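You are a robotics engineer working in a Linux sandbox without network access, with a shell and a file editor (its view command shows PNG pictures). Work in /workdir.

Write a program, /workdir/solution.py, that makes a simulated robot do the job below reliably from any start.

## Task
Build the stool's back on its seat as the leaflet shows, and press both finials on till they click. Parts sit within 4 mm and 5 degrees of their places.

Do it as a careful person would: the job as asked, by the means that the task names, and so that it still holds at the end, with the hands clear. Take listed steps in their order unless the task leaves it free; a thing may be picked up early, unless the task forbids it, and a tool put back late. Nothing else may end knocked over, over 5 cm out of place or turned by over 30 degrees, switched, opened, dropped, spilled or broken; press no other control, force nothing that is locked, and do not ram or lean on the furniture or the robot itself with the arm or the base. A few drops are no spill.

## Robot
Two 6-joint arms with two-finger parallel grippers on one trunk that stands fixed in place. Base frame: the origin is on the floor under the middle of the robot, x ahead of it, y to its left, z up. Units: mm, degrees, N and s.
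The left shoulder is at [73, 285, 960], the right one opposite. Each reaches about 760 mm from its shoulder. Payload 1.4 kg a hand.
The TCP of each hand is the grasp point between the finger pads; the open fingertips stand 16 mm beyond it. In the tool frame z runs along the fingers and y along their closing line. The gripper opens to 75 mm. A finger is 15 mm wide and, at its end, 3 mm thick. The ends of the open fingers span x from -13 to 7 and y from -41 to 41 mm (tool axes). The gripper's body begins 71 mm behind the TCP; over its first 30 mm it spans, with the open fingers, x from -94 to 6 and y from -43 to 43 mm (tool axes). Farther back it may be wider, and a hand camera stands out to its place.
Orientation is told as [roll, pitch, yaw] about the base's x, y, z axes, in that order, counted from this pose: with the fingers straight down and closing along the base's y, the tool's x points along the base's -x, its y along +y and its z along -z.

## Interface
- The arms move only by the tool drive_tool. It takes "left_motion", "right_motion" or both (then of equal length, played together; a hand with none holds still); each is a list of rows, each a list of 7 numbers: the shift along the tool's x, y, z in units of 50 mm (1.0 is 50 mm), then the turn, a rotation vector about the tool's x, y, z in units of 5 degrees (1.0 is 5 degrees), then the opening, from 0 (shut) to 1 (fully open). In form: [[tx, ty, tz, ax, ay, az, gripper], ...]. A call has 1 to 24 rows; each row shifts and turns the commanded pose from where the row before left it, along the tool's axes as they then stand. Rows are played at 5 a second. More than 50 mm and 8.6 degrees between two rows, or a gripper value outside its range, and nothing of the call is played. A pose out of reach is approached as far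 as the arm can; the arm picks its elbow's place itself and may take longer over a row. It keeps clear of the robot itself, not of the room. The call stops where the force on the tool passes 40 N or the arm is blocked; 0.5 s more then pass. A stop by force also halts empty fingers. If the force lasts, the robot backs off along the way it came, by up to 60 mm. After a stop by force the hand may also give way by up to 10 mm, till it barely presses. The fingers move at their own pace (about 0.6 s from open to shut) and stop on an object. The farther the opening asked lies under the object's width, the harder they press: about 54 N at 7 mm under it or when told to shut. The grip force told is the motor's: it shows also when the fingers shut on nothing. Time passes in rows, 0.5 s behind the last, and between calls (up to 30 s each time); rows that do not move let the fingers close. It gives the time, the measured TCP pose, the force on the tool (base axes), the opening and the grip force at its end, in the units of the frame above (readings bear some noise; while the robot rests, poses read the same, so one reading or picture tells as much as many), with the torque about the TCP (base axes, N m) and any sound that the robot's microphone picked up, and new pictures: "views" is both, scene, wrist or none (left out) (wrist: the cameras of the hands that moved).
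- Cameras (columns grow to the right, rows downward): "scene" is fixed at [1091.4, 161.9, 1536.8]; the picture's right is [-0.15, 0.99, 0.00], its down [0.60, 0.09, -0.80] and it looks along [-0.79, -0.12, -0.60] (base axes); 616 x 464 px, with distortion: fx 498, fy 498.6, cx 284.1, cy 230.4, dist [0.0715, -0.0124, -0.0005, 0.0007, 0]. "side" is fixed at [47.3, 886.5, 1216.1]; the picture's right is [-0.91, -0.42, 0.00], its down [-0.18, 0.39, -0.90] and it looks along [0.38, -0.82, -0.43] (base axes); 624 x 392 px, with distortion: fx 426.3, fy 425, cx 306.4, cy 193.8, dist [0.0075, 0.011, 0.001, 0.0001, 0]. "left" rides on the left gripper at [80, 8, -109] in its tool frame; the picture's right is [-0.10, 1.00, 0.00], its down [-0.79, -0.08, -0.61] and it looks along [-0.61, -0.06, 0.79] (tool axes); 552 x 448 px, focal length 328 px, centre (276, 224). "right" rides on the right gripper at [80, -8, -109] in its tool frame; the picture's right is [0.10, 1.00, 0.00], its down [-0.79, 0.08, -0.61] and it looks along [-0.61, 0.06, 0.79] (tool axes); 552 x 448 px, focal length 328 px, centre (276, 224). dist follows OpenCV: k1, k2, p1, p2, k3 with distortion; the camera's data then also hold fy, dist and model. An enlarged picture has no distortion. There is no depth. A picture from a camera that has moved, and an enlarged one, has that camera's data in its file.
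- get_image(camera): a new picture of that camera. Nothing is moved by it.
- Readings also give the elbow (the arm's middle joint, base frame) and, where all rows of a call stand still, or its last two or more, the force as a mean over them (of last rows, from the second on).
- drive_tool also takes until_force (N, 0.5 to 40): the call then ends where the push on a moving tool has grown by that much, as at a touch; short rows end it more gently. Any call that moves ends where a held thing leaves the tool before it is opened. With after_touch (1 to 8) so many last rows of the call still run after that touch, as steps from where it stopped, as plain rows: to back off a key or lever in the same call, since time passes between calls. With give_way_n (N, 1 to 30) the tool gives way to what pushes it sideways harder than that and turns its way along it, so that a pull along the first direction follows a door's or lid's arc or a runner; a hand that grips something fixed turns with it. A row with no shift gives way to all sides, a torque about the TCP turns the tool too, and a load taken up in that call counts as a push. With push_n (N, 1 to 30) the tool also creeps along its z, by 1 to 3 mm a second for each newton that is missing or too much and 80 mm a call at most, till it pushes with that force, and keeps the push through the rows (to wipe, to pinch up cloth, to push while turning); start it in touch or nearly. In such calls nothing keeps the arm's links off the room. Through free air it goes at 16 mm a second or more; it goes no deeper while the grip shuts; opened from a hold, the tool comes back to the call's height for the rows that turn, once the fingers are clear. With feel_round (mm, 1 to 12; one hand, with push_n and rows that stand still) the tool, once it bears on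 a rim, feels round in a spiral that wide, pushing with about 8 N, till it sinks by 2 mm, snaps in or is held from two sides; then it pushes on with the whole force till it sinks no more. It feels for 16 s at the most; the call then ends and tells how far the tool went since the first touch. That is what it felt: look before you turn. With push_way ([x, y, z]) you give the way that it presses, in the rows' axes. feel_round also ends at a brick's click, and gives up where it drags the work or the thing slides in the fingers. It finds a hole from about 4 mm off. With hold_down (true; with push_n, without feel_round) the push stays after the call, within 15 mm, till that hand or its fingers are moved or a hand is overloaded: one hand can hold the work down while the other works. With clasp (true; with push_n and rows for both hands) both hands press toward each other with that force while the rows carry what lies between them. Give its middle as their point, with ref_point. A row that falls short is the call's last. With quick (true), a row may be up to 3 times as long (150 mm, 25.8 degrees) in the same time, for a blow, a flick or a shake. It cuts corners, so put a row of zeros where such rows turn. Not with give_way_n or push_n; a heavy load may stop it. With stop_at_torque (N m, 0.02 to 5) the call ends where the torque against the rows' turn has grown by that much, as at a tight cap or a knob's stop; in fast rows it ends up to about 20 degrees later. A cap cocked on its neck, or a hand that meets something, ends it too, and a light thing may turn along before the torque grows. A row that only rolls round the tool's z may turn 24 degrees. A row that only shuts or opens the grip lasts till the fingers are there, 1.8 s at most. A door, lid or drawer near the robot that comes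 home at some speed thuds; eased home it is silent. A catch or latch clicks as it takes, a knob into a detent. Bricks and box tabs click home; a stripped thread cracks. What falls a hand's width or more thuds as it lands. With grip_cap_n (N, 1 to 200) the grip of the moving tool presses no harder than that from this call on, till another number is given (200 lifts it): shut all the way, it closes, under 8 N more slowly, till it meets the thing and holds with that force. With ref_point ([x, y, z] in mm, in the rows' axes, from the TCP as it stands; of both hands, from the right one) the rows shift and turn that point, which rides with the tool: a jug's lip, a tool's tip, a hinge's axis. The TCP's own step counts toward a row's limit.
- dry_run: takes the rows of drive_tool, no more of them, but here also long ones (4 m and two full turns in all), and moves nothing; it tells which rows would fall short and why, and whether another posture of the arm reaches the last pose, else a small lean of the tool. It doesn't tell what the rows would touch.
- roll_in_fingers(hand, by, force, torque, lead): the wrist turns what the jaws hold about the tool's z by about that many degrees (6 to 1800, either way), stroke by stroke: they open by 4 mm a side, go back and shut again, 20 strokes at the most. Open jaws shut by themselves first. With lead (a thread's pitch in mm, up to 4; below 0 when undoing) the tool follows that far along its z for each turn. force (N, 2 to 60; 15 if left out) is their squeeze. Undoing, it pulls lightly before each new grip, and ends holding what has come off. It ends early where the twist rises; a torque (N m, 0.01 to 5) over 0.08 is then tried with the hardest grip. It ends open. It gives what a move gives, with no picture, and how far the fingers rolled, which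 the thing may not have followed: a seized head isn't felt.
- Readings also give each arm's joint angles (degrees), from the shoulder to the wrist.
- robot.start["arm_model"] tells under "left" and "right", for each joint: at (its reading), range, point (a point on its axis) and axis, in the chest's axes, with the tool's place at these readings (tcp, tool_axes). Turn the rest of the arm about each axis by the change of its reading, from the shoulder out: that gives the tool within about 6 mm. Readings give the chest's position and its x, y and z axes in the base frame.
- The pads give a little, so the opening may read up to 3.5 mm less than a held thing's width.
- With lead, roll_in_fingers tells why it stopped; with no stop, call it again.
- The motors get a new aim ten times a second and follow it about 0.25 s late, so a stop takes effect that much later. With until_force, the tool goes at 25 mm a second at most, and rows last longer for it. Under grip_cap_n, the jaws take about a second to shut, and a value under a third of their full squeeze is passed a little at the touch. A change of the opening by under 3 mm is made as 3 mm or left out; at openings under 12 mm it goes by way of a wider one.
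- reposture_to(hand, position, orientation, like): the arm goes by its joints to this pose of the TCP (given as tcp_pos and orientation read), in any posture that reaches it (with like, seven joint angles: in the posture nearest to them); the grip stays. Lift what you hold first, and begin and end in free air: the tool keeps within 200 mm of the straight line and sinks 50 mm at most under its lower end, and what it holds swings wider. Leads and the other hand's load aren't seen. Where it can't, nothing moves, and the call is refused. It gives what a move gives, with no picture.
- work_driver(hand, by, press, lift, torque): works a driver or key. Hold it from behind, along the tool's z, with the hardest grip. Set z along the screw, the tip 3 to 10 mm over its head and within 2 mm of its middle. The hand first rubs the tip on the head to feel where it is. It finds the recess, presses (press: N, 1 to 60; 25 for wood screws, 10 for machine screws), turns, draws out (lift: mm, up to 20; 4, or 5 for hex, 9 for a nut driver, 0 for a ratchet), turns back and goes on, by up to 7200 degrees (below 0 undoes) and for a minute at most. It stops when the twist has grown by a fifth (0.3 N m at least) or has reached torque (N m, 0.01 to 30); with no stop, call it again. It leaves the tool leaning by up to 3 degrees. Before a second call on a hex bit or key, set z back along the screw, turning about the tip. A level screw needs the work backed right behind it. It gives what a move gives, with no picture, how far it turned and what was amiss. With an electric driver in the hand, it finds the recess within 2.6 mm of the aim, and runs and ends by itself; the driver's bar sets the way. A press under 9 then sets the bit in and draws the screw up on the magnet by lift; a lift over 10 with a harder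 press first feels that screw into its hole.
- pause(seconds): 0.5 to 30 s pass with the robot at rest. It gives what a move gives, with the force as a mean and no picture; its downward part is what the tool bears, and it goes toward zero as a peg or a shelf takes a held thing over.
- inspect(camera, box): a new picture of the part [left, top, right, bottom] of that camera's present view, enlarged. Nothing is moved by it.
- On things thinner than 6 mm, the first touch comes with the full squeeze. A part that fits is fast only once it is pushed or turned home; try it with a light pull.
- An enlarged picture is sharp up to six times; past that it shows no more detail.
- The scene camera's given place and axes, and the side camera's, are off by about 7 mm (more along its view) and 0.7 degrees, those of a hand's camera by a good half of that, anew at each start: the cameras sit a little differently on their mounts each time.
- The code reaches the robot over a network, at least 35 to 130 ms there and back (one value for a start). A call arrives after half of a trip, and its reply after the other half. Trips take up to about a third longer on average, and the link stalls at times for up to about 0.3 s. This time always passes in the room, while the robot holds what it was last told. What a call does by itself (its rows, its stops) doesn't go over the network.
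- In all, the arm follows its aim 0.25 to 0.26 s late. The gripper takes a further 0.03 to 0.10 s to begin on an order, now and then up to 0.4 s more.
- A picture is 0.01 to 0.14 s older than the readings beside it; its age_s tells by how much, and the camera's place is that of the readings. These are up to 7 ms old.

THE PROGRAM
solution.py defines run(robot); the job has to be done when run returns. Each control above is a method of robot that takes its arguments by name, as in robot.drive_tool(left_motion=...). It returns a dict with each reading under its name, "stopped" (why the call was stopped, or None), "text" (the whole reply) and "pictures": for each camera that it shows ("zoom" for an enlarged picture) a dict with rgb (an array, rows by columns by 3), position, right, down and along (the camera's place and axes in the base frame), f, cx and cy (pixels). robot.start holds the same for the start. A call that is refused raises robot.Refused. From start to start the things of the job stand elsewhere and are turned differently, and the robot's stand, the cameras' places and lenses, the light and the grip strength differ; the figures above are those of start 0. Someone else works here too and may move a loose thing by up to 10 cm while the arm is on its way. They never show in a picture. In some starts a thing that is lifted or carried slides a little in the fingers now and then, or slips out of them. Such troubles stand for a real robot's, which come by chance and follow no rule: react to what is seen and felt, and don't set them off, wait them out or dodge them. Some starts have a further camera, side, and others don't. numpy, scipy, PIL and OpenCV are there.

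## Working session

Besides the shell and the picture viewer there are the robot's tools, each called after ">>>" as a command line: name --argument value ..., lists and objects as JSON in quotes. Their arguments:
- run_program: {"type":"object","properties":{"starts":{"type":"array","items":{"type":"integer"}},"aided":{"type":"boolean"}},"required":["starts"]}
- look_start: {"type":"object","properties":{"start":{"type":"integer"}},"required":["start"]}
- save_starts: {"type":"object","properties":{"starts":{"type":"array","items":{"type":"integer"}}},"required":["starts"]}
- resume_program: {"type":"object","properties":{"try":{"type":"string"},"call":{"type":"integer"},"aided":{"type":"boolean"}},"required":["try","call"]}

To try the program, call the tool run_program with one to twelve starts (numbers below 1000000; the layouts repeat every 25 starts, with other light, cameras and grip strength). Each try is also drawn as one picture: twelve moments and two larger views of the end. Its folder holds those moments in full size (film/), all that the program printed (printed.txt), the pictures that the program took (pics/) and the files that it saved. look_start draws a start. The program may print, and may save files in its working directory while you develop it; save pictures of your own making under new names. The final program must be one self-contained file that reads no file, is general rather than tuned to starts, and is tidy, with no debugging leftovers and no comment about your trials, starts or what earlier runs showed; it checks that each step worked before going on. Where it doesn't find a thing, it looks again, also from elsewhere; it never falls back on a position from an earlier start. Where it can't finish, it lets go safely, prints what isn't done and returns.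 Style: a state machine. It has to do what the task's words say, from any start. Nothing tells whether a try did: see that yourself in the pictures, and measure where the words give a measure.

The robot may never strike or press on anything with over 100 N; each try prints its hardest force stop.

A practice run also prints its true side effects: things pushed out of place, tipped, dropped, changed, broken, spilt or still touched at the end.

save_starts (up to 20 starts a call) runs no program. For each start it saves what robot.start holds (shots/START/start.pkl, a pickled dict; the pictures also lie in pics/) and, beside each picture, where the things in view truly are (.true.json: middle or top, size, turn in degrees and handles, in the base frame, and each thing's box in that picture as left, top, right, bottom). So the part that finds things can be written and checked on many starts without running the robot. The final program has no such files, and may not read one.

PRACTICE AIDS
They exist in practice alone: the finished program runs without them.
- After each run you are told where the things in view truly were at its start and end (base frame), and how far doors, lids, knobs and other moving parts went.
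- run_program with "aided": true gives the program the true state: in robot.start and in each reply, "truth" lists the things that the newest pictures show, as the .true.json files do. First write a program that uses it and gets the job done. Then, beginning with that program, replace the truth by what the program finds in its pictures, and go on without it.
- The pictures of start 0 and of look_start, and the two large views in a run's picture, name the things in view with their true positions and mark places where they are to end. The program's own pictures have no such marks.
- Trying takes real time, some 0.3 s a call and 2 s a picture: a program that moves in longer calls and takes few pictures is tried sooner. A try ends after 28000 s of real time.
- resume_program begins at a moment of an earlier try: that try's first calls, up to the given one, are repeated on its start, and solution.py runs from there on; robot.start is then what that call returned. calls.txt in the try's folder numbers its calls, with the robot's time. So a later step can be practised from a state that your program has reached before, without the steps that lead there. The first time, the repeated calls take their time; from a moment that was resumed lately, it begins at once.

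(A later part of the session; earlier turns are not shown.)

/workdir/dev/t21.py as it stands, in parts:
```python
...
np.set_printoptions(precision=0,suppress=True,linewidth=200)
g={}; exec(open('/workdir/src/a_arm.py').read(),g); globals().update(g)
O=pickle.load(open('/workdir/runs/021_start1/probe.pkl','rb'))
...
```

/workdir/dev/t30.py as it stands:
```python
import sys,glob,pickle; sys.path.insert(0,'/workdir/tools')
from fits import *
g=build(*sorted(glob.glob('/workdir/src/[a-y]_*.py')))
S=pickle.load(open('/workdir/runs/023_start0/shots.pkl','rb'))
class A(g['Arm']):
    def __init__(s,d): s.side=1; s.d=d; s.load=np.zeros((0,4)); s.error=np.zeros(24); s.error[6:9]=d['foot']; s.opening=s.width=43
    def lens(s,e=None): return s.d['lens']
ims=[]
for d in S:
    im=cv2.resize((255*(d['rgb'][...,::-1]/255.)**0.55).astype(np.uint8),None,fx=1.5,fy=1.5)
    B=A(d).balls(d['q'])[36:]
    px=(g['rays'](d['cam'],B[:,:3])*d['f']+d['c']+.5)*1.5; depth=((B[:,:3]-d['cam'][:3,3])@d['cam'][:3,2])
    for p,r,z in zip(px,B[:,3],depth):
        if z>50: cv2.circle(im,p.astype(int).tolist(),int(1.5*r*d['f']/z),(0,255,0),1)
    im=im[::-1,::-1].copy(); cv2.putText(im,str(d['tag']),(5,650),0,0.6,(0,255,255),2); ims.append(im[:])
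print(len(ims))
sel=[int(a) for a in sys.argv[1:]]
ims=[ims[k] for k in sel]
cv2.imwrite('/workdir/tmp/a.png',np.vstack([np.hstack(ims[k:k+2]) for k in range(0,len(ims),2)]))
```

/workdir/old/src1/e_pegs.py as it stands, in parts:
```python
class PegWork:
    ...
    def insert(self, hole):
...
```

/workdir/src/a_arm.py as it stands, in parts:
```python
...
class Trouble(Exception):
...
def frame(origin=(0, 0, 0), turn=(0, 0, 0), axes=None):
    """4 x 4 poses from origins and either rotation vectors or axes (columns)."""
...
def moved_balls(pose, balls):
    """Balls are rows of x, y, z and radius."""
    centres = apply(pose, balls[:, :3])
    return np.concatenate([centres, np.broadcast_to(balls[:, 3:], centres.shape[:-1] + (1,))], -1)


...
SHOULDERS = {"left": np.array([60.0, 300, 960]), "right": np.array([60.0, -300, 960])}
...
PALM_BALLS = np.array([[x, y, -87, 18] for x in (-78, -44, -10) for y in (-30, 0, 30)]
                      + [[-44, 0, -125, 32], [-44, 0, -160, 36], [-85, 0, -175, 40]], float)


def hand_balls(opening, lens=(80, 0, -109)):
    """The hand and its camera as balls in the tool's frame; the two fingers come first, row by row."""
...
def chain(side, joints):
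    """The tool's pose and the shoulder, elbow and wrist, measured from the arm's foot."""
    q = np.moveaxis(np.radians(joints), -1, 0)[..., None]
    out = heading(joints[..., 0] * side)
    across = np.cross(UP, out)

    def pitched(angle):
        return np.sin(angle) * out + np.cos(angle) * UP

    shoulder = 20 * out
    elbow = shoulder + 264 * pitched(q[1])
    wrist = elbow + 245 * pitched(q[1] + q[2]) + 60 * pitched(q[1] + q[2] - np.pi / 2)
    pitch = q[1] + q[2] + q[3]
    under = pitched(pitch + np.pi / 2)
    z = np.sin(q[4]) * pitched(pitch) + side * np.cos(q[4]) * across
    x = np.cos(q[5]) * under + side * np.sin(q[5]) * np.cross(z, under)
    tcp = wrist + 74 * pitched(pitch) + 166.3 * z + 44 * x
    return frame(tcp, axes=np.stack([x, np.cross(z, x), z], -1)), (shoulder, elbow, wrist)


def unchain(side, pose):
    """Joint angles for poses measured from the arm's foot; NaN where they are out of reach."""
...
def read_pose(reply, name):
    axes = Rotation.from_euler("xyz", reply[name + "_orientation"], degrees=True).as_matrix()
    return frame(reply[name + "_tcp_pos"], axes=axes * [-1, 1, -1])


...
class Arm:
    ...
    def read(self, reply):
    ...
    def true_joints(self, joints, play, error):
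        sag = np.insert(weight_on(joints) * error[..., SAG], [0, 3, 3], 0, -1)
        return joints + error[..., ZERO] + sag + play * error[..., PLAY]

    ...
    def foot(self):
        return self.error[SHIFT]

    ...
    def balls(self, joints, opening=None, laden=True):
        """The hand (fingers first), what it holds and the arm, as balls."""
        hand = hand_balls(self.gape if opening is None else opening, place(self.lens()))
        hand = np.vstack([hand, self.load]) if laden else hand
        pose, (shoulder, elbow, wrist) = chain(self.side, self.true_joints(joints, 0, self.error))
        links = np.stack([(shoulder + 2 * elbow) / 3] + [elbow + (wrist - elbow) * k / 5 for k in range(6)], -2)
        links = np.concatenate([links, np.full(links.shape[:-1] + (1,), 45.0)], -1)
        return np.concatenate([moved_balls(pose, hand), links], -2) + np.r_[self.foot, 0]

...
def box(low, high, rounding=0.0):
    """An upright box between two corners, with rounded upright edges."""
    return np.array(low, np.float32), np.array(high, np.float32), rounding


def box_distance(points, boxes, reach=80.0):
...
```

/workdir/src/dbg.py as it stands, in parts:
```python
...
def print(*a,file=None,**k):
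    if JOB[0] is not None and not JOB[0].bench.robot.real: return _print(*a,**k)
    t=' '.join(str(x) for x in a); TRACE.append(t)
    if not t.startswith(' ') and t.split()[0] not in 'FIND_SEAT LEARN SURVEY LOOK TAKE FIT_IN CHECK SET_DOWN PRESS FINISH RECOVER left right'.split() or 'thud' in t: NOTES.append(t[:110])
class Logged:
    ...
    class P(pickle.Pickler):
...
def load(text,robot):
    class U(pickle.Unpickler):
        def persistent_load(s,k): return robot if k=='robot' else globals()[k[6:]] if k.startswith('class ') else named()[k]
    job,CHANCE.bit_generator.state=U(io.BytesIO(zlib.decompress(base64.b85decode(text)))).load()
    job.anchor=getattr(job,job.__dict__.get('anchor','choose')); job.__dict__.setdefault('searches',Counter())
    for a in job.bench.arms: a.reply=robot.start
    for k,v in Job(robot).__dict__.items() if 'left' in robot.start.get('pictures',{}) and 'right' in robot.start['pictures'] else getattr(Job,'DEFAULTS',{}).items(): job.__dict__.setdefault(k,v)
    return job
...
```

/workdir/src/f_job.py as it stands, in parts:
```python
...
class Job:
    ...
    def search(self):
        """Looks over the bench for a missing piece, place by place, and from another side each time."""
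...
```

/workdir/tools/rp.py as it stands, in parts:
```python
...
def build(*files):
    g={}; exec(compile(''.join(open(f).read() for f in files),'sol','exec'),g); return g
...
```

View /workdir/tmp/a.png

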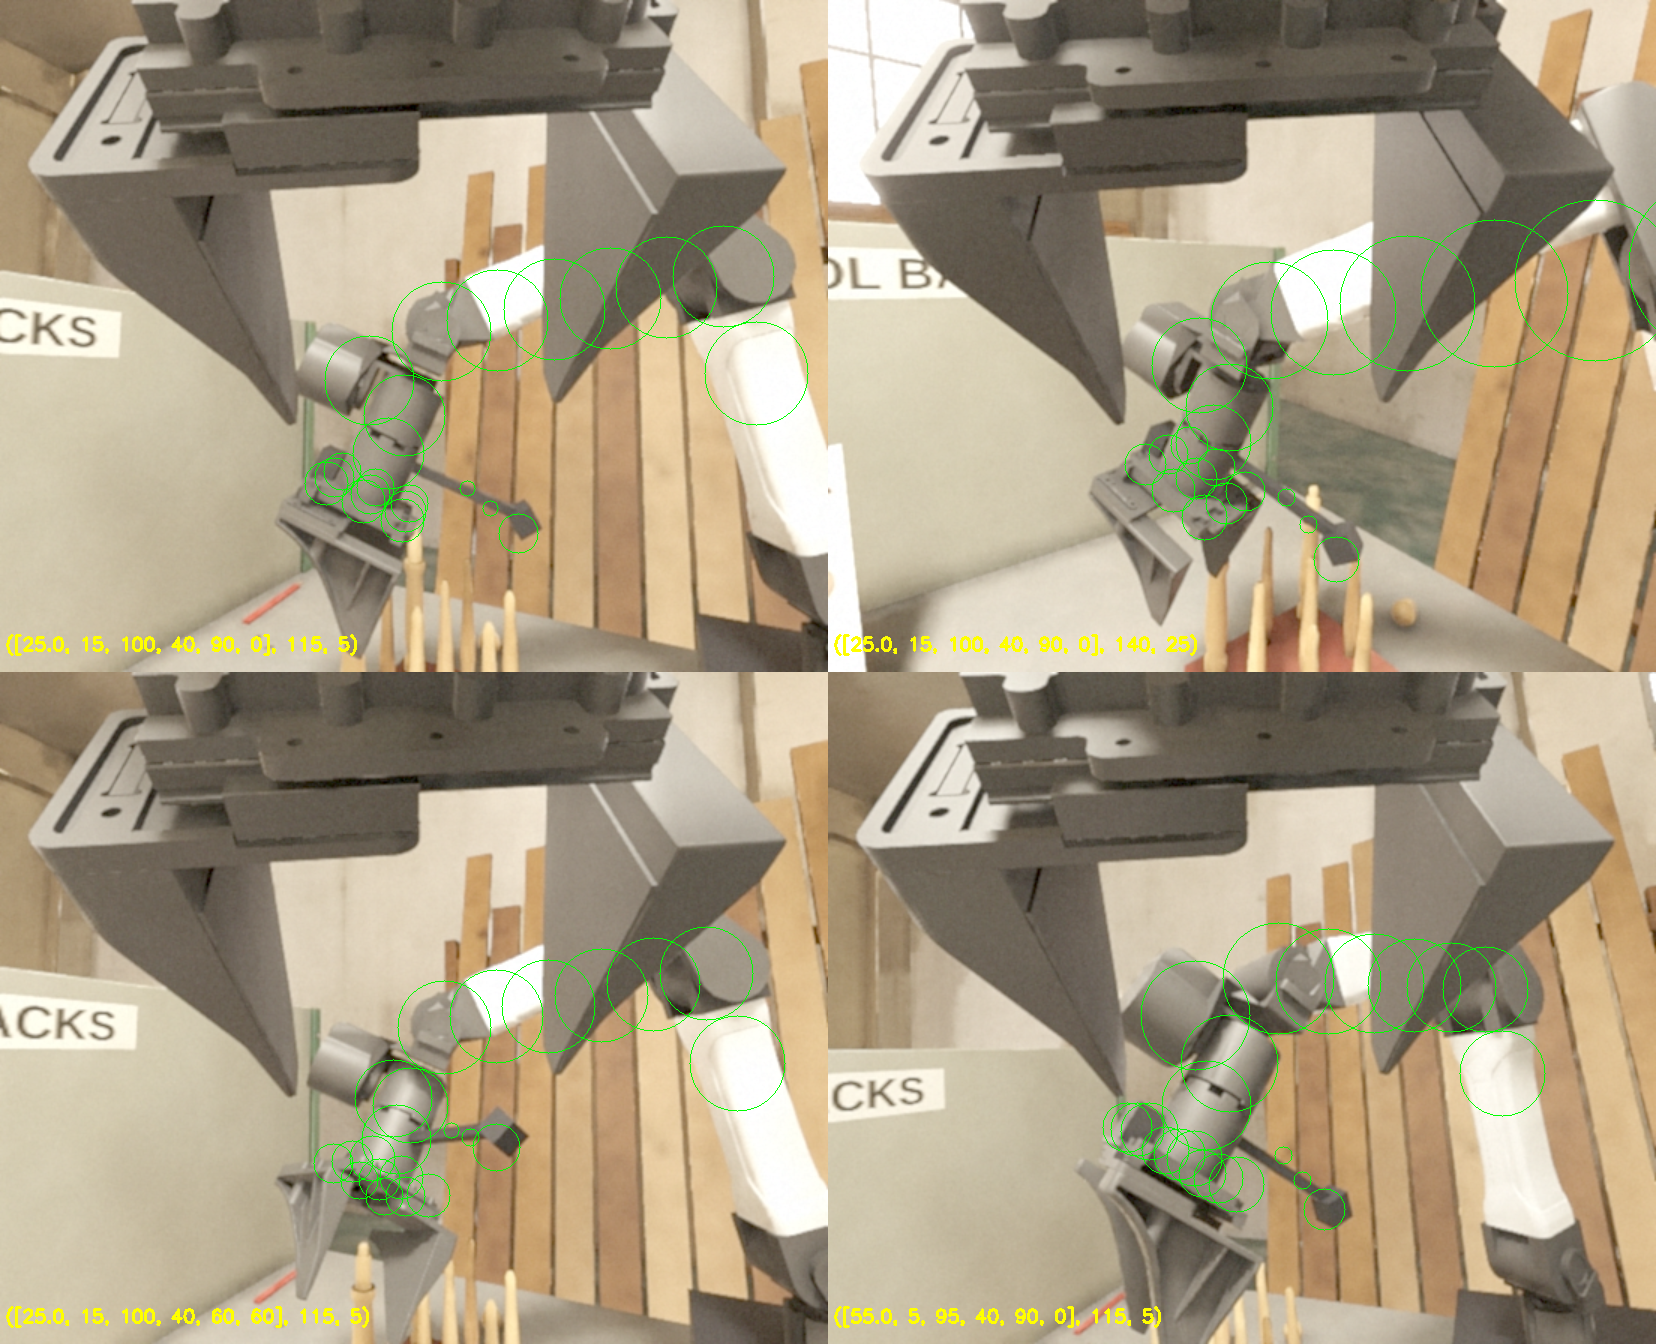

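```bash
cd /workdir && python - <<'E'
import re
p='src/a_arm.py'; s=open(p).read()
s=s.replace('''                      + [[-44, 0, -125, 32], [-44, 0, -160, 36], [-85, 0, -175, 40]], float)
''','''                      + [[-44, 0, -125, 32], [-44, 0, -160, 36]], float)
LINK_RADII = np.array([45.0, 45, 45, 42, 42, 42, 45, 36, 38])
''')
s=s.replace('''    """The tool's pose and the shoulder, elbow and wrist, measured from the arm's foot."""''','''    """The tool's pose and points along the arm, measured from the arm's foot."""''')
s=s.replace('''    tcp = wrist + 74 * pitched(pitch) + 166.3 * z + 44 * x
    return frame(tcp, axes=np.stack([x, np.cross(z, x), z], -1)), (shoulder, elbow, wrist)
''','''    knuckle = wrist + 74 * pitched(pitch)
    links = [(shoulder + 2 * elbow) / 3, elbow, *(wrist - way * forearm for way in (190, 142, 95, 47, 0)),
             knuckle - 45 * under, knuckle - 72 * under]
    return frame(knuckle + 166.3 * z + 44 * x, axes=np.stack([x, np.cross(z, x), z], -1)), links
''')
s=s.replace('''    shoulder = 20 * out
    elbow = shoulder + 264 * pitched(q[1])
    wrist = elbow + 245 * pitched(q[1] + q[2]) + 60''','''    shoulder, forearm = 20 * out, pitched(q[1] + q[2])
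    elbow = shoulder + 264 * pitched(q[1])
    wrist = elbow + 245 * forearm + 60''')
s=s.replace('''        pose, (shoulder, elbow, wrist) = chain(self.side, self.true_joints(joints, 0, self.error))
        links = np.stack([(shoulder + 2 * elbow) / 3] + [elbow + (wrist - elbow) * k / 5 for k in range(6)], -2)
        links = np.concatenate([links, np.full(links.shape[:-1] + (1,), 45.0)], -1)
''','''        pose, links = chain(self.side, self.true_joints(joints, 0, self.error))
        links = np.insert(np.stack(links, -2), 3, LINK_RADII, -1)
''')
open(p,'w').write(s)
E
rm -f tmp/a.png; python dev/t30.py 0 3 5 6
cat > dev/t31.py <<'E'
import sys,glob,pickle,re; sys.path.insert(0,'/workdir/tools')
from fits import *
g=build(*sorted(glob.glob('/workdir/src/[a-y]_*.py'))); globals().update({k:v for k,v in g.items() if not k.startswith('__')})
np.set_printoptions(precision=1,suppress=True,linewidth=200)
pl=box([-200,-500,0],[168,500,915])
def nominal(side,q,op,lens):
    pose,links=chain(side,q); B=np.concatenate([moved_balls(pose,hand_balls(op,lens)),np.insert(np.stack(links,-2),3,LINK_RADII,-1)],-2)
    return B+np.r_[SHOULDERS['right'],0]
for D in ('022_start5','020_start5','020_start0'):
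    L=pickle.load(open('/workdir/runs/'+D+'/log.pkl','rb')); cmd=read_pose(L[0]['reply'],'right'); last=L[0]['reply']
    for i,e in enumerate(L[1:],1):
        r=e.get('reply',{})
        if 'right_tcp_pos' not in r: continue
        rows=e['kw'].get('right_motion'); P=[]
        if rows:
            for row in rows:
                cmd=cmd@frame(np.array(row[:3])*50,np.array(row[3:6])*5); P.append(cmd)
        if e['name']=='reposture_to' and e['kw']['hand']=='right': cmd=read_pose(dict(r_tcp_pos=e['kw']['position'],r_orientation=e['kw']['orientation']),'r')
        if r.get('stopped'): cmd=read_pose(r,'right')
        if not rows: continue
        m=re.search(r"row (\d+): the arm would meet the robot's body; short by ([\d.]+) mm",r['text'])
        q=unchain(1,frame(-SHOULDERS['right'])@np.array(P)); B=nominal(1,q,rows[0][6]*75,(80,-8,-109)); d=box_distance(B[...,:3],[pl])-B[...,3]
        if m or d.min()<12:
            k=int(m.group(1))-1 if m else d.min(1).argmin()
            print(D,i,'SHORT %s'%m.group(2) if m else 'ok   ','row',k,'gap %.0f'%d[k].min(),'ball',d[k].argmin(),B[k,d[k].argmin()],'before %.0f'%d[max(k-1,0)].min(),'q',q[k].round())
E
python dev/t31.py | cut -c1-170 | head -90
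```

```text
7
022_start5 157 ok    row 18 gap 5 ball 47 [ 189.6 -170.4  836.6   17. ] before 6 q [ 35.  -5. 156.   7. 138.  62.]
022_start5 160 ok    row 2 gap 4 ball 47 [ 189.  -172.   831.8   17. ] before 4 q [ 34.  -2. 156.   5. 136.  61.]
022_start5 381 SHORT 9.0 row 9 gap 7 ball 28 [ 185.9 -142.3  868.3   10.5] before 9 q [ 49.  26. 123.  53.  97. -20.]
022_start5 386 ok    row 0 gap -4 ball 0 [ 166.3 -174.6  816.2    2. ] before -4 q [ 46.  22. 124.  54.  95. -16.]
022_start5 387 ok    row 0 gap -3 ball 28 [ 175.2 -140.9  885.4   10.5] before -3 q [ 46.  21. 124.  55.  95. -16.]
022_start5 388 ok    row 0 gap 4 ball 0 [ 174.4 -156.3  869.7    2. ] before 4 q [ 47.  16. 116.  67.  94. -13.]
022_start5 391 SHORT 6.0 row 9 gap 7 ball 28 [ 185.7 -141.4  863.7   10.5] before 9 q [ 50.  28. 122.  53.  98. -22.]
022_start5 395 SHORT 8.0 row 3 gap 3 ball 28 [ 181.1 -152.3  853.5   10.5] before 4 q [ 48.  29. 125.  50.  97. -21.]
022_start5 397 SHORT 8.0 row 2 gap 3 ball 28 [ 181.5 -149.1  839.9   10.5] before 4 q [ 49.  31. 125.  46.  97. -22.]
022_start5 399 SHORT 8.0 row 2 gap 2 ball 28 [ 180.3 -151.9  834.9   10.5] before 3 q [ 49.  31. 126.  45.  97. -23.]
022_start5 401 ok    row 0 gap 11 ball 44 [ 196.9 -136.2  867.9   18. ] before 11 q [ 48.  29. 125.  47.  96. -22.]
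022_start5 403 ok    row 0 gap 11 ball 44 [ 196.9 -136.2  867.9   18. ] before 11 q [ 48.  29. 125.  47.  96. -22.]
022_start5 404 ok    row 2 gap 10 ball 44 [ 196.2 -137.   869.9   18. ] before 10 q [ 49.  29. 125.  48.  97. -22.]
022_start5 405 ok    row 0 gap 1 ball 28 [ 179.8 -130.6  893.7   10.5] before 1 q [ 49.  24. 119.  59.  96. -20.]
022_start5 408 SHORT 8.0 row 10 gap 6 ball 28 [ 184.5 -144.3  872.6   10.5] before 7 q [ 48.  23. 124.  52.  97. -16.]
022_start5 413 ok    row 0 gap -4 ball 28 [ 175.  -142.1  883.4   10.5] before -4 q [ 45.  19. 126.  53.  95. -11.]
022_start5 414 ok    row 0 gap -3 ball 28 [ 175.3 -141.2  885.2   10.5] before -3 q [ 45.  19. 126.  53.  95. -11.]
022_start5 415 ok    row 0 gap 4 ball 0 [ 174.  -157.5  866.5    2. ] before 4 q [ 46.  14. 118.  64.  94.  -8.]
022_start5 418 SHORT 6.0 row 9 gap 8 ball 28 [ 186.5 -143.9  866.5   10.5] before 10 q [ 48.  27. 122.  53.  97. -19.]
022_start5 423 ok    row 0 gap 1 ball 0 [ 170.6 -172.8  807.2    2. ] before 1 q [ 44.  22. 125.  52.  94. -15.]
022_start5 426 SHORT 6.0 row 8 gap 8 ball 28 [ 186.  -144.8  865.4   10.5] before 10 q [ 48.  27. 123.  52.  97. -21.]
022_start5 431 ok    row 0 gap 0 ball 0 [ 170.1 -173.2  808.1    2. ] before 0 q [ 45.  22. 125.  51.  94. -16.]
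022_start5 434 SHORT 3.0 row 10 gap 9 ball 28 [ 187.2 -143.3  875.3   10.5] before 9 q [ 46.  24. 123.  53.  96. -14.]
022_start5 439 ok    row 0 gap -3 ball 0 [ 166.8 -173.8  812.8    2. ] before -3 q [ 45.  22. 125.  53.  95. -12.]
022_start5 440 ok    row 0 gap -3 ball 0 [ 167.4 -172.3  814.9    2. ] before -3 q [ 45.  21. 125.  54.  95. -12.]
022_start5 441 ok    row 0 gap 5 ball 0 [ 175.2 -156.1  865.7    2. ] before 5 q [ 45.  16. 117.  65.  94. -10.]
022_start5 444 SHORT 7.0 row 9 gap 8 ball 28 [ 186.6 -143.7  867.2   10.5] before 10 q [ 48.  27. 122.  53.  97. -19.]
022_start5 449 ok    row 0 gap 1 ball 0 [ 170.6 -172.2  809.2    2. ] before 1 q [ 45.  22. 125.  52.  94. -15.]
022_start5 452 SHORT 3.0 row 7 gap 9 ball 28 [ 187.5 -144.1  866.2   10.5] before 11 q [ 48.  27. 122.  53.  96. -20.]
022_start5 456 SHORT 11.0 row 5 gap 2 ball 28 [ 180.5 -157.3  832.1   10.5] before 4 q [ 48.  32. 126.  45.  98. -23.]
022_start5 458 SHORT 16.0 row 5 gap 0 ball 28 [ 178.5 -159.7  821.5   10.5] before 3 q [ 48.  35. 127.  43.  98. -24.]
022_start5 460 SHORT 4.0 row 1 gap 3 ball 28 [ 181.3 -151.8  831.    10.5] before 3 q [ 49.  32. 126.  44.  97. -23.]
022_start5 462 ok    row 0 gap 10 ball 44 [ 196.2 -136.9  858.5   18. ] before 10 q [ 48.  31. 125.  45.  96. -22.]
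022_start5 464 ok    row 0 gap 10 ball 44 [ 196.2 -136.9  858.5   18. ] before 10 q [ 48.  31. 125.  45.  96. -22.]
022_start5 465 ok    row 0 gap 11 ball 44 [ 196.6 -136.8  859.7   18. ] before 11 q [ 48.  31. 125.  46.  96. -22.]
022_start5 466 ok    row 0 gap 3 ball 28 [ 181.2 -130.7  887.2   10.5] before 3 q [ 49.  25. 119.  57.  97. -20.]
022_start5 469 SHORT 6.0 row 10 gap 7 ball 0 [ 177.2 -173.7  799.     2. ] before 8 q [ 47.  28. 121.  54.  96. -14.]
022_start5 474 ok    row 0 gap -5 ball 0 [ 165.4 -170.1  808.1    2. ] before -5 q [ 45.  25. 123.  54.  94. -11.]
022_start5 475 ok    row 0 gap -4 ball 0 [ 165.9 -169.1  809.8    2. ] before -4 q [ 45.  24. 123.  54.  94. -11.]
022_start5 476 ok    row 0 gap 5 ball 0 [ 175.3 -153.   858.9    2. ] before 5 q [ 46.  19. 115.  66.  94.  -9.]
022_start5 479 SHORT 6.0 row 8 gap 4 ball 0 [ 174.2 -173.1  808.2    2. ] before 5 q [ 45.  25. 123.  54.  94. -10.]
022_start5 484 ok    row 0 gap -4 ball 0 [ 165.6 -164.5  814.5    2. ] before -4 q [ 43.  21. 125.  54.  92.  -6.]
022_start5 485 ok    row 0 gap -4 ball 0 [ 166.3 -163.3  816.6    2. ] before -4 q [ 43.  21. 125.  54.  92.  -6.]
022_start5 486 ok    row 0 gap 8 ball 0 [ 177.9 -151.2  879.1    2. ] before 8 q [ 43.  15. 114.  69.  92.  -6.]
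022_start5 489 SHORT 8.0 row 8 gap 7 ball 28 [ 185.6 -142.6  864.3   10.5] before 21 q [ 49.  30. 121.  55.  97. -20.]
022_start5 493 SHORT 9.0 row 4 gap 0 ball 28 [ 179.  -151.9  843.6   10.5] before 5 q [ 49.  32. 124.  50.  97. -21.]
022_start5 495 SHORT 5.0 row 1 gap 2 ball 28 [ 180.6 -148.4  844.3   10.5] before 5 q [ 49.  31. 124.  49.  97. -20.]
022_start5 497 SHORT 6.0 row 1 gap 1 ball 28 [ 179.3 -148.2  840.4   10.5] before 5 q [ 49.  32. 124.  48.  97. -20.]
022_start5 502 ok    row 2 gap 10 ball 44 [ 196.  -132.9  872.9   18. ] before 11 q [ 49.  30. 123.  50.  97. -20.]
022_start5 503 ok    row 0 gap 1 ball 28 [ 179.1 -124.4  896.4   10.5] before 1 q [ 50.  25. 117.  61.  96. -17.]
022_start5 506 ok    row 8 gap 10 ball 0 [ 180.4 -166.3  797.5    2. ] before 11 q [ 43.  32. 117.  57.  92.  -8.]
022_start5 509 ok    row 6 gap -2 ball 0 [ 168.  -185.9  761.4    2. ] before -1 q [ 41.  37. 123.  48.  92.  -9.]
022_start5 510 ok    row 10 gap -6 ball 0 [ 163.9 -189.   750.5    2. ] before -6 q [ 42.  38. 124.  45.  93.  -8.]
022_start5 511 ok    row 11 gap -4 ball 0 [ 165.8 -187.7  751.4    2. ] before -4 q [ 42.  38. 124.  45.  93.  -8.]
022_start5 512 ok    row 0 gap 4 ball 47 [ 189.2 -224.4  899.2   17. ] before 4 q [ 42.  38. 124.  45.  93.  -8.]
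022_start5 513 ok    row 0 gap 5 ball 47 [ 190.  -223.9  901.8   17. ] before 5 q [ 42.  37. 124.  46.  93.  -8.]
022_start5 527 SHORT 5.0 row 15 gap 9 ball 28 [ 187.5 -218.2  847.8   10.5] before 16 q [ 16.  -4. 159.  12.  56. -63.]
022_start5 531 ok    row 6 gap 9 ball 28 [ 187.2 -200.9  818.7   10.5] before 9 q [ 21.   7. 161.  -3.  57. -56.]
022_start5 532 ok    row 11 gap 9 ball 28 [ 187.6 -194.6  809.    10.5] before 10 q [ 23.  10. 161.  -8.  58. -54.]
022_start5 533 ok    row 11 gap 11 ball 28 [ 189.2 -194.1  809.8   10.5] before 11 q [ 23.  10. 161.  -8.  58. -55.]
022_start5 546 ok    row 6 gap 12 ball 47 [ 191.4 -174.7  931.6   17. ] before 18 q [ 51.   5. 129.  28.  83. -10.]
020_start5 75 ok    row 14 gap -2 ball 47 [ 183.1 -181.6  857.5   17. ] before 3 q [ 50.   2. 150.  -7.  81.  -8.]
020_start5 77 SHORT 5.0 row 1 gap -4 ball 47 [ 180.8 -184.2  852.1   17. ] before -3 q [ 50.   3. 151.  -8.  82.  -8.]
020_start5 78 ok    row 0 gap -5 ball 47 [ 180.2 -185.1  825.2   17. ] before -5 q [ 49.  11. 152. -17.  82.  -8.]
020_start5 79 ok    row 4 gap -6 ball 47 [ 178.5 -187.   869.7   17. ] before -6 q [ 50.  -1. 149.  -1.  82.  -7.]
020_start5 80 ok    row 0 gap -5 ball 47 [ 180.1 -185.2  870.3   17. ] before -5 q [ 50.  -1. 149.  -2.  82.  -7.]
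020_start5 81 ok    row 5 gap -5 ball 47 [ 176.8 -194.1  923.    17. ] before -5 q [ 49. -14. 144.  14.  81.  -8.]
020_start5 146 ok    row 17 gap -7 ball 47 [ 177.7 -405.3  905.4   17. ] before 17 q [-33. -28. 154.  13.  50. -32.]
020_start5 170 SHORT 21.0 row 15 gap -5 ball 47 [ 179.9 -164.7  824.2   17. ] before 1 q [ 37.   0. 156.   5. 136.  63.]
020_start5 173 ok    row 3 gap 4 ball 47 [ 189.1 -158.8  834.3   17. ] before 5 q [ 35.   2. 151.   5. 131.  56.]
020_start5 179 ok    row 9 gap -4 ball 47 [ 181.3 -162.   838.6   17. ] before -2 q [ 36.  -1. 153.  10. 134.  61.]
020_start5 180 ok    row 0 gap 5 ball 47 [ 189.8 -155.1  840.7   17. ] before 5 q [ 36.   1. 150.  10. 134.  60.]
020_start5 197 ok    row 6 gap 5 ball 47 [ 189.  -260.7  922.3   17. ] before 21 q [ 10.  -7. 142.  26. 111.  21.]
020_start5 200 ok    row 3 gap 10 ball 47 [ 194.8 -189.9  829.2   17. ] before 10 q [ 25.   1. 155.   3. 130.  56.]
020_start5 431 ok    row 12 gap 10 ball 47 [ 135.6 -265.9  941.5   17. ] before 11 q [ 26.  -6. 145.  37.  92.   3.]
020_start5 434 ok    row 3 gap -4 ball 47 [ 171.3 -266.5  927.5   17. ] before 1 q [ 32.   9. 139.  35.  95.  -8.]
020_start5 437 ok    row 6 gap 10 ball 28 [ 188.8 -190.5  772.2   10.5] before 12 q [ 42.  39. 135.  23. 101. -28.]
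020_start5 438 ok    row 10 gap 9 ball 28 [ 187.2 -197.5  763.    10.5] before 9 q [ 41.  41. 136.  20. 102. -29.]
020_start5 439 ok    row 11 gap 9 ball 28 [ 187.9 -197.5  762.1   10.5] before 10 q [ 41.  41. 135.  21. 101. -29.]
020_start5 455 ok    row 6 gap 11 ball 47 [ 195.9 -167.7  825.2   17. ] before 14 q [ 47.  25. 136.  -0.  92.   0.]
020_start5 457 ok    row 11 gap 8 ball 47 [ 192.9 -167.7  815.8   17. ] before 9 q [ 48.  27. 137.  -2.  93.   1.]
020_start5 458 ok    row 0 gap 8 ball 47 [ 192.9 -167.7  815.8   17. ] before 8 q [ 48.  27. 137.  -2.  93.   1.]
020_start5 459 ok    row 0 gap 11 ball 47 [ 196.4 -165.6  818.4   17. ] before 11 q [ 47.  27. 136.  -2.  93.   1.]
020_start5 502 ok    row 6 gap 11 ball 47 [ 166.4 -312.6  942.9   17. ] before 19 q [ 13.  -1. 141.  38.  91. -13.]
020_start5 505 ok    row 4 gap -26 ball 47 [ 158.7 -260.8  889.9   17. ] before -26 q [ 12.  11. 145.  23.  94.  13.]
020_start5 508 SHORT 8.0 row 1 gap -44 ball 47 [ 141.2 -255.4  863.7   17. ] before -32 q [ 11.  14. 150.  15.  96.  19.]
020_start5 509 SHORT 7.0 row 4 gap -30 ball 47 [ 154.7 -250.   844.1   17. ] before -21 q [ 12.  22. 147.  10.  94.  19.]
020_start5 510 ok    row 11 gap -34 ball 47 [ 151.1 -247.9  834.6   17. ] before -33 q [ 13.  25. 148.   8.  94.  19.]
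020_start5 511 ok    row 0 gap -34 ball 47 [ 151.1 -247.9  834.6   17. ] before -34 q [ 13.  25. 148.   8.  94.  19.]
020_start5 513 ok    row 0 gap -34 ball 47 [ 151.1 -247.9  834.6   17. ] before -34 q [ 13.  25. 148.   8.  94.  19.]
```

View /workdir/tmp/a.png

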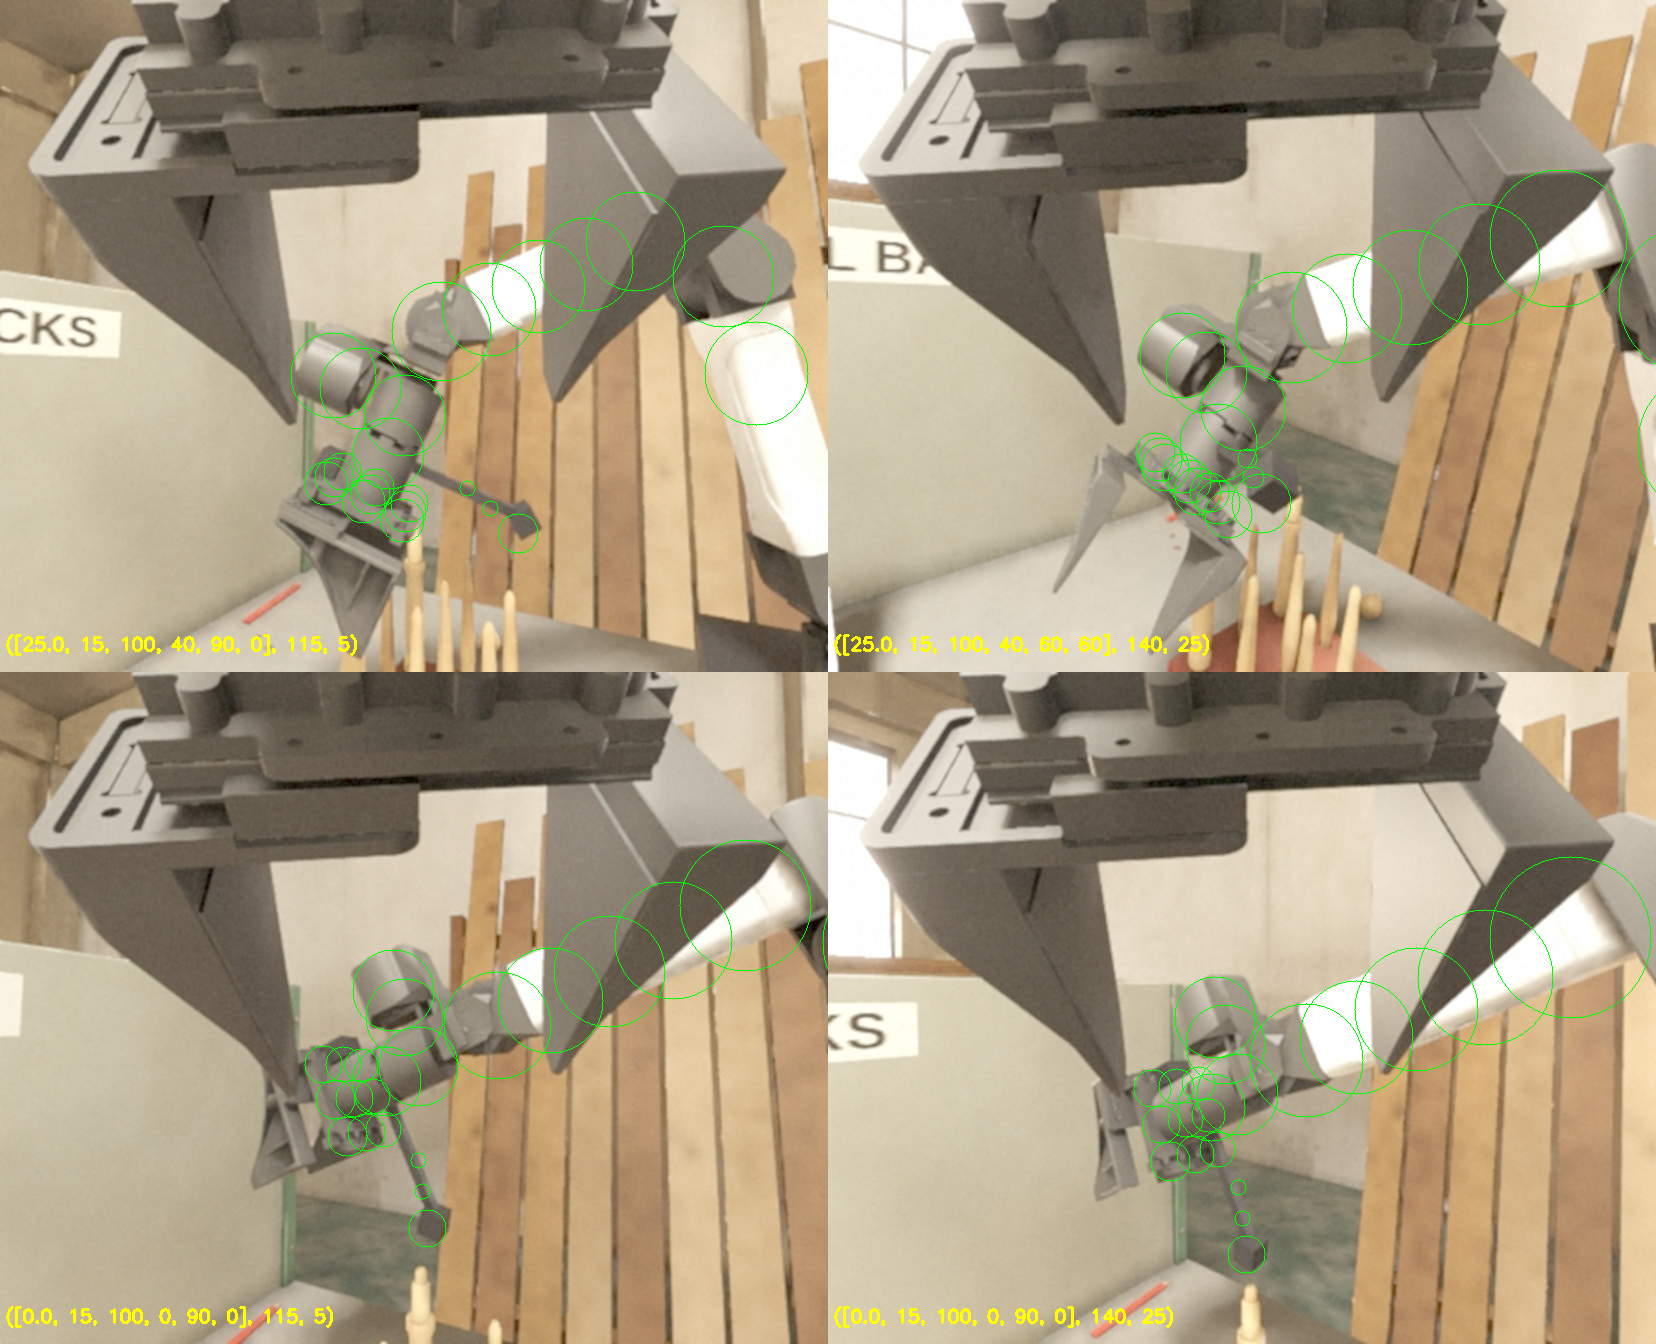

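```bash
cd /workdir && cat tools/kin.py
```

```text
"""kin.py [layouts]: runs the job's planning and routing on a kinematic stand-in with perfect perception"""
import sys,pickle,io,contextlib,time; sys.path.insert(0,'/workdir/tools')
from rp import *; from lay import layout
import glob
def simulate(s,flip=(0,0),moved=None,verbose=False,only=None):
    g=build(*sorted(glob.glob('/workdir/src/[a-y]_*.py'))); globals().update({k:v for k,v in g.items() if k!='run'})
    start=pickle.load(open(f'/workdir/shots/{s}/start.pkl','rb'))
    class Fake:
        class Refused(Exception): pass
        def __init__(r): r.start=start; r.P={n:read_pose(start,n) for n in('left','right')}; r.w={'left':75,'right':75}; r.t=0
        def reply(r):
            d={'stopped':None,'text':'','heard':'snap'}
            for n in r.P:
                d[n+'_tcp_pos']=place(r.P[n]); d[n+'_orientation']=Rotation.from_matrix(r.P[n][:3,:3]*[-1,1,-1]).as_euler('xyz',degrees=True); d[n+'_width']=r.w[n]; d[n+'_joint angles']=[0]*7
            return d
        def drive_tool(r,left_motion=None,right_motion=None,**o):
            n='left' if left_motion else 'right'
            for w in left_motion or right_motion:
                assert norm(np.array(w[:3]))<=1 and norm(np.array(w[3:6]))<=1.72,w
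                r.P[n]=r.P[n]@frame(np.array(w[:3])*50,np.array(w[3:6])*5); r.t+=.2
            r.w[n]=w[6]*75 or job.piece.part.width; r.t+=.6
            return r.reply()
        def pause(r,seconds): r.t+=seconds; return r.reply()
    R=Fake(); job=Job(R); T=layout(s); o=np.array([t['centre'] for t in T if 'seat' in t['name']][0])+[-7.5,0,14]
    for a in job.bench.arms: a.error[:]=0; a.error[SHIFT]=SHOULDERS[a.name]-o
    Arm.drag=lambda s,w:0*w; Arm.bend=lambda s,j,f:np.zeros(6)
    class V:
        def __init__(v,arm): v.arm=arm; v.screens=[]; v.correction=np.eye(4)
    Bench.picture=lambda b,arm,around=None,ignore=():V(arm)
    g['fit']=lambda part,views,pose,*a,**k:(pose,1.); g['settle']=lambda part,views,pose,*a,**k:(pose,1.); g['register']=lambda *a,**k:[]
    job.space.boxes=dict(FIXTURES); job.space.boxes['block 0']=box([-43,-416,TABLE],[148,-224,-3]); job.space.boxes['block 1']=box([-104,-193,TABLE],[-30,-166,-12])
    k=0
    for x,y in [(122.5,-390),(122.5,-250),(-17.5,-250),(122.5,-320),(52.5,-390),(-17.5,-320),(52.5,-250),(52.5,-320)]: job.add(POST if x>100 and y!=-320 else SPINDLE,frame([x,y,RACK_FLOOR])).fresh=True
    for t in T:
        c=np.array(t['centre'])-o
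        if 'rail' in t['name']:
            P=spun(t['yaw']+90); job.add(RAIL,frame([c[0],c[1],TABLE])@P@RAIL.lying)
        elif 'finial' in t['name']:
            if moved is not None: c[:2]=moved[k]
            job.add(FINIAL,frame([c[0],c[1],TABLE])@spun(t['yaw']+180*flip[k])@frame([3.4,0,0])@FINIAL.lying); k+=1
    for a in job.bench.arms: a.sweep(np.array([PARKED]))
    job.anchor=job.choose; job.early=[p for p in job.loose if p.part is FINIAL and job.planner.gets_shut_in(p)]
    if only:
        for goal in GOALS:
            if goal.part.name not in only and not (goal.part is FINIAL) : job.book([p for p in job.loose if p.part is goal.part][0],goal)
        job.early=[]
    log=[]; take=Job.take
    def traced(j):
        m=j.move; log.append('%s%s%.0f%s'%(m.arm.name[0],m.piece.part.name[0].upper(),m.cost,'' if m.stop is None else '*'))
        if verbose: print(m.arm.name,m.piece.name,at(m.piece.pose,m.piece.part.middle).round(),'cost %.0f tilt %d head %d'%(m.cost,(180-lean(m.hand))*(1 if m.hand[2,0]<0 else -1),bearing(m.hand[:3,1])-90),m.goal.name if m.stop is None else (at(m.stop,m.piece.part.middle).round(),round(lean(m.stop))))
        return take(j)
    Job.search=lambda j:print('SEARCH')
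    Job.take=traced; out=io.StringIO(); t0=time.time()
    with contextlib.redirect_stdout(sys.stdout if verbose else out): job.run(job.choose)
    print(s,flip,'placed',len(job.placed),' '.join(log),'t %.0f cpu %.0f'%(R.t,time.time()-t0),dict(Counter(out.getvalue().strip().split('\n'))) if out.getvalue() else '',flush=True)
    return job,g
if __name__=='__main__':
    for s in [int(a) for a in sys.argv[1:] if a.isdigit()] or range(25): simulate(s,(s%2,s//2%2) if 'flip' not in sys.argv else (1-s%2,1-s//2%2),verbose='v' in sys.argv,only=['finial'] if 'fin' in sys.argv else None)
```

```bash
cd /workdir && grep -n 'fit rail\|does not sit\|not where\|release' runs/022_start20/printed.txt | tail -12 | cut -c1-200; grep -h 'fit rail' runs/022_start*/printed.txt | grep -v ' [lr] \[' | awk '{print}' | cut -c1-140 | grep ' 1[23][0-9]\.[0-9]*\] moved' | head -30
```

```text
108:   release: off [1.6 0.3 2.2] lean 0.4@172 yaw -7.4 F [-0.1  0.2  4.2] w 23.8
122:   release: off [ 0.  -0.5  0.9] lean 0.0@-98 yaw 29.8 F [-1.4 -0.7  3.7] w 24.1
125:   fit rail #292 l [ 64.5 366.1 -29. ] moved [-1.6 -2.  -1.1] lean 0.7@-145 yaw 159.1 q 0.96
127:   fit rail #295 l [ 66.1 368.9 -28.9] moved [1.3 1.6 1. ] lean 1.3@-101 yaw 159.8 q 0.71
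132:   fit rail #309 lr [  0.4   1.1 196.4] moved [ 0.8 -1.8  1.4] lean 3.2@-61 yaw 0.8 q 0.74
136:   fit rail #314 lr [  1.2   3.7 173.3] moved [ 1.3  2.5 -0.4] lean 0.8@-66 yaw 0.4 q 0.72
140:   fit rail #318 lr [  0.7   0.3 179.8] moved [ 0.3 -0.1  0. ] lean 0.4@-104 yaw 0.1 q 0.73
143:   release: off [-0.8  0.4  0.2] lean 0.6@-38 yaw 0.3 F [0.8 0.5 1.4] w 30.2
146:   fit rail #323 lr [ -1.9   0.4 131.1] moved [-2.  -0.4  1.5] lean 0.6@114 yaw -0.6 q 0.72
147:the rail does not sit right
150:   fit rail #331 r [  5.4  -1.2 131.7] moved [ 7.3 -2.3  0.6] lean 0.3@145 yaw -0.9 q 0.93
151:the rail is not where it was
   fit rail #366 lr [ -0.3  -0.5 129.8] moved [-0.2 -0.6 -0.8] lean 0.4@30 yaw -0.1 q 0.79
   fit rail #339 lr [  0.1   0.  130.1] moved [ 0.1  0.4 -0.2] lean 0.4@59 yaw 0.2 q 0.74
   fit rail #380 lr [ -0.1  -0.1 130.2] moved [-0.1 -0.1  0.3] lean 0.2@105 yaw -0.1 q 0.87
   fit rail #311 lr [ -1.6  -0.4 131.5] moved [-1.6 -0.4  1.5] lean 0.4@-90 yaw 0.1 q 0.72
   fit rail #323 lr [ -1.9   0.4 131.1] moved [-2.  -0.4  1.5] lean 0.6@114 yaw -0.6 q 0.72
   fit rail #319 lr [ -0.6  -0.3 129.6] moved [-0.6  0.1 -0.2] lean 0.2@121 yaw 0.2 q 0.83
   fit rail #332 lr [ -0.4  -0.1 130.2] moved [-0.3  0.1 -0.1] lean 0.2@-31 yaw 0.2 q 0.71
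   fit rail #331 lr [ -0.9   0.4 129.7] moved [-1.1  0.4  0.4] lean 0.5@166 yaw 0.0 q 0.83
   fit rail #341 lr [ -0.2   0.1 129.6] moved [-0.3 -0.   0.3] lean 0.5@-159 yaw -0.1 q 0.78
```

```bash
cd /workdir && grep -h -B3 -A1 'SHORT.*short by 0.0' runs/022_start*/printed.txt | cut -c1-230 | head -24; python - <<'E'
import pickle,glob,re,numpy as np
n=0
for d in sorted(glob.glob('/workdir/runs/022_start*')):
    L=pickle.load(open(d+'/log.pkl','rb'))
    for i,e in enumerate(L):
        t=e.get('reply',{}).get('text','')
        if 'short by 0.0' in t:
            h='left' if 'left_motion' in e['kw'] else 'right'
            print(d[-10:],i,h,e['kw'][h+'_motion'][0],[L[j]['reply'].get(h+'_joint angles') for j in (i-1,i)],[l for l in t.split('\n') if 'short by' in l][0][50:]); n+=1
print(n)
E
```

```text
   sink: tcp off [-0.5 -1.  -0.5] turn [0.1 0.1 0.1] F [-1.4 -1.8  4.7] w 16.3
CHECK #109 t=241 
   release: off [-0.5 -1.  -0.5] lean 0.1@-50 yaw 37.6 F [-1.4 -1.8  4.7] w 16.3
SHORT 110 right row 1 (row 1: the arm can't take that pose from this posture; short by 0.0 mm and 3.0 degrees)
   fit spindle #114 rl [ 87.   99.4 -18.5] moved [0.1 0.2 1.5] lean 0.2@119 yaw 37.5 q 0.96
--
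   sink: tcp off [-0.5 -1.1 -0.2] turn [-0.1  0.  -0.2] F [-0.7 -0.7  4. ] w 16.3
CHECK #139 t=308 
   release: off [-0.5 -1.  -0.2] lean 0.1@69 yaw 52.3 F [-0.7 -0.7  4. ] w 16.3
SHORT 140 right row 1 (row 1: the arm can't take that pose from this posture; short by 0.0 mm and 3.0 degrees)
   fit spindle #144 rl [115.2  64.4 -18.6] moved [-0.1 -0.2  1.4] lean 0.2@173 yaw 52.5 q 0.91
--
   sink: tcp off [-0.5 -1.2 -0.1] turn [-0.  -0.2 -0.1] F [-1.7 -0.8  4.5] w 10.3
CHECK #273 t=587 
   release: off [-0.4 -1.2 -0.1] lean 0.2@168 yaw 22.4 F [-1.7 -0.8  4.5] w 10.3
SHORT 274 right row 1 (row 1: the arm can't take that pose from this posture; short by 0.0 mm and 4.0 degrees)
   fit spindle #278 rl [ 87.  -99.8 -18.9] moved [0.9 0.  1.1] lean 0.5@24 yaw 22.5 q 0.94
--
   sink: tcp off [-1.2  0.2  0.3] turn [ 0.3 -0.1  0.1] F [-0.2 -0.3  3.8] w 24.1
CHECK #304 t=653 
   release: off [-1.2  0.1  0.3] lean 0.3@-109 yaw 7.6 F [-0.2 -0.3  3.8] w 24.1
SHORT 305 right row 1 (row 1: the arm can't take that pose from this posture; short by 0.0 mm and 3.0 degrees)
   fit post #309 rl [ 49.3 123.9 -17.3] moved [1.4 0.6 2.7] lean 0.4@-49 yaw 7.5 q 0.70
--
022_start1 110 right [-1.1368683772161603e-15, -4.618527782440651e-16, 2.2737367544323206e-15, -4.575703608791968e-16, -2.535738544896721e-16, -2.1178467058804427e-16, 0.5733333333333334] [[40.3, 52.7, 0.0, 82.9, -12.2, 89.6, 3.0], [40.2, 52.6, 0.0, 82.8, -12.2, 89.6, 3.0]] arm can: row 1 (row 1: the arm can't take that pose from this posture; short by 0.0 mm and 3.0 degrees)
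022_start1 140 right [5.684341886080802e-16, 0.0, 0.0, -1.4997628424341608e-16, 4.343092281751093e-16, -3.642572398257706e-16, 0.5733333333333334] [[32.0, 53.1, 0.0, 85.5, -18.0, 70.9, -10.1], [32.0, 53.0, 0.0, 85.5, -18.0, 70.9, -10.2]] arm can: row 1 (row 1: the arm can't take that pose from this posture; short by 0.0 mm and 3.0 degrees)
022_start1 274 right [7.105427357601002e-17, 4.263256414560601e-16, 0.0, -3.363492043814961e-17, 1.7911123987435328e-16, -6.114166321252925e-17, 0.5733333333333334] [[22.7, 35.5, 0.0, 128.6, -64.6, 88.4, 1.2], [22.7, 35.4, 0.0, 128.6, -64.6, 88.4, 1.1]] arm can: row 1 (row 1: the arm can't take that pose from this posture; short by 0.0 mm and 4.0 degrees)
022_start1 305 right [0.0, 0.0, -1.1368683772161603e-15, -7.806016179981251e-17, -3.1805546814635167e-16, 2.610153141121058e-17, 0.6666666666666666] [[52.6, 53.5, 0.0, 79.4, -4.8, 125.5, 28.4], [52.5, 53.4, 0.0, 79.3, -4.8, 125.5, 28.3]] arm can: row 1 (row 1: the arm can't take that pose from this posture; short by 0.0 mm and 3.0 degrees)
22_start13 116 right [0.0, 1.4210854715202005e-15, 0.0, -3.1697605152524826e-16, -3.1805546814635167e-16, 2.924662803820773e-16, 0.5733333333333334] [[41.4, 69.4, 0.0, 51.3, -0.4, 79.8, -3.9], [41.4, 69.3, 0.0, 51.3, -0.4, 79.9, -4.0]] arm can: row 1 (row 1: the arm can't take that pose from this posture; short by 0.0 mm and 3.0 degrees)
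22_start13 154 right [1.1368683772161603e-15, 0.0, -2.2737367544323206e-15, 3.2547253191685344e-16, 1.331289858567185e-16, -6.566099508281613e-17, 0.5733333333333334] [[34.7, 71.6, 0.0, 43.3, 13.5, 63.6, -19.0], [34.6, 71.4, 0.0, 43.3, 13.5, 63.5, -19.0]] arm can: row 1 (row 1: the arm is stretched; short by 0.0 mm and 3.0 degrees)
22_start19 178 right [0.0, -1.1368683772161603e-15, -2.2737367544323206e-15, 3.413233501335219e-16, 2.267348628858515e-16, 4.8318240261465844e-17, 0.5733333333333334] [[28.6, 61.2, 0.0, 69.9, -6.3, 56.1, -21.8], [28.5, 61.0, 0.0, 69.8, -6.3, 56.1, -21.8]] arm can: row 1 (row 1: the arm can't take that pose from this posture; short by 0.0 mm and 3.0 degrees)
22_start19 202 right [-5.684341886080802e-16, 1.1368683772161603e-15, 0.0, 1.896354262804419e-16, 4.91458758828715e-16, -5.954135018282674e-16, 0.5733333333333334] [[28.3, 54.6, 0.0, 77.8, -3.9, 70.6, -16.1], [28.3, 54.5, 0.0, 77.8, -3.9, 70.5, -16.1]] arm can: row 1 (row 1: the arm can't take that pose from this posture; short by 0.0 mm and 3.0 degrees)
022_start2 118 right [0.0, -2.842170943040401e-16, 0.0, 7.314607522635211e-16, 5.009201909737273e-16, 5.17594237252581e-17, 0.5733333333333334] [[44.6, 59.8, 0.0, 72.0, -11.6, 82.5, -2.6], [44.6, 59.6, 0.0, 71.9, -11.6, 82.5, -2.6]] arm can: row 1 (row 1: the arm can't take that pose from this posture; short by 0.0 mm and 3.0 degrees)
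022_start2 169 right [1.1368683772161603e-15, -1.1368683772161603e-15, -2.2737367544323206e-15, 2.0992990116611587e-16, -2.5535782432532057e-16, 5.615940947459871e-16, 0.5733333333333334] [[36.3, 51.2, 0.0, 85.6, -12.1, 76.2, -8.2], [36.3, 51.0, 0.0, 85.6, -12.1, 76.2, -8.2]] arm can: row 1 (row 1: the arm can't take that pose from this posture; short by 0.0 mm and 4.0 degrees)
022_start2 219 right [5.684341886080802e-16, -2.842170943040401e-16, -1.1368683772161603e-15, -1.0852766721718362e-15, -3.1805546814635167e-16, -1.4817406432923326e-16, 0.5733333333333334] [[33.2, 37.1, 0.0, 114.0, -27.1, 80.1, -6.0], [33.1, 37.0, 0.0, 113.9, -27.1, 80.1, -6.0]] arm can: row 1 (row 1: the arm can't take that pose from this posture; short by 0.0 mm and 3.0 degrees)
11
```

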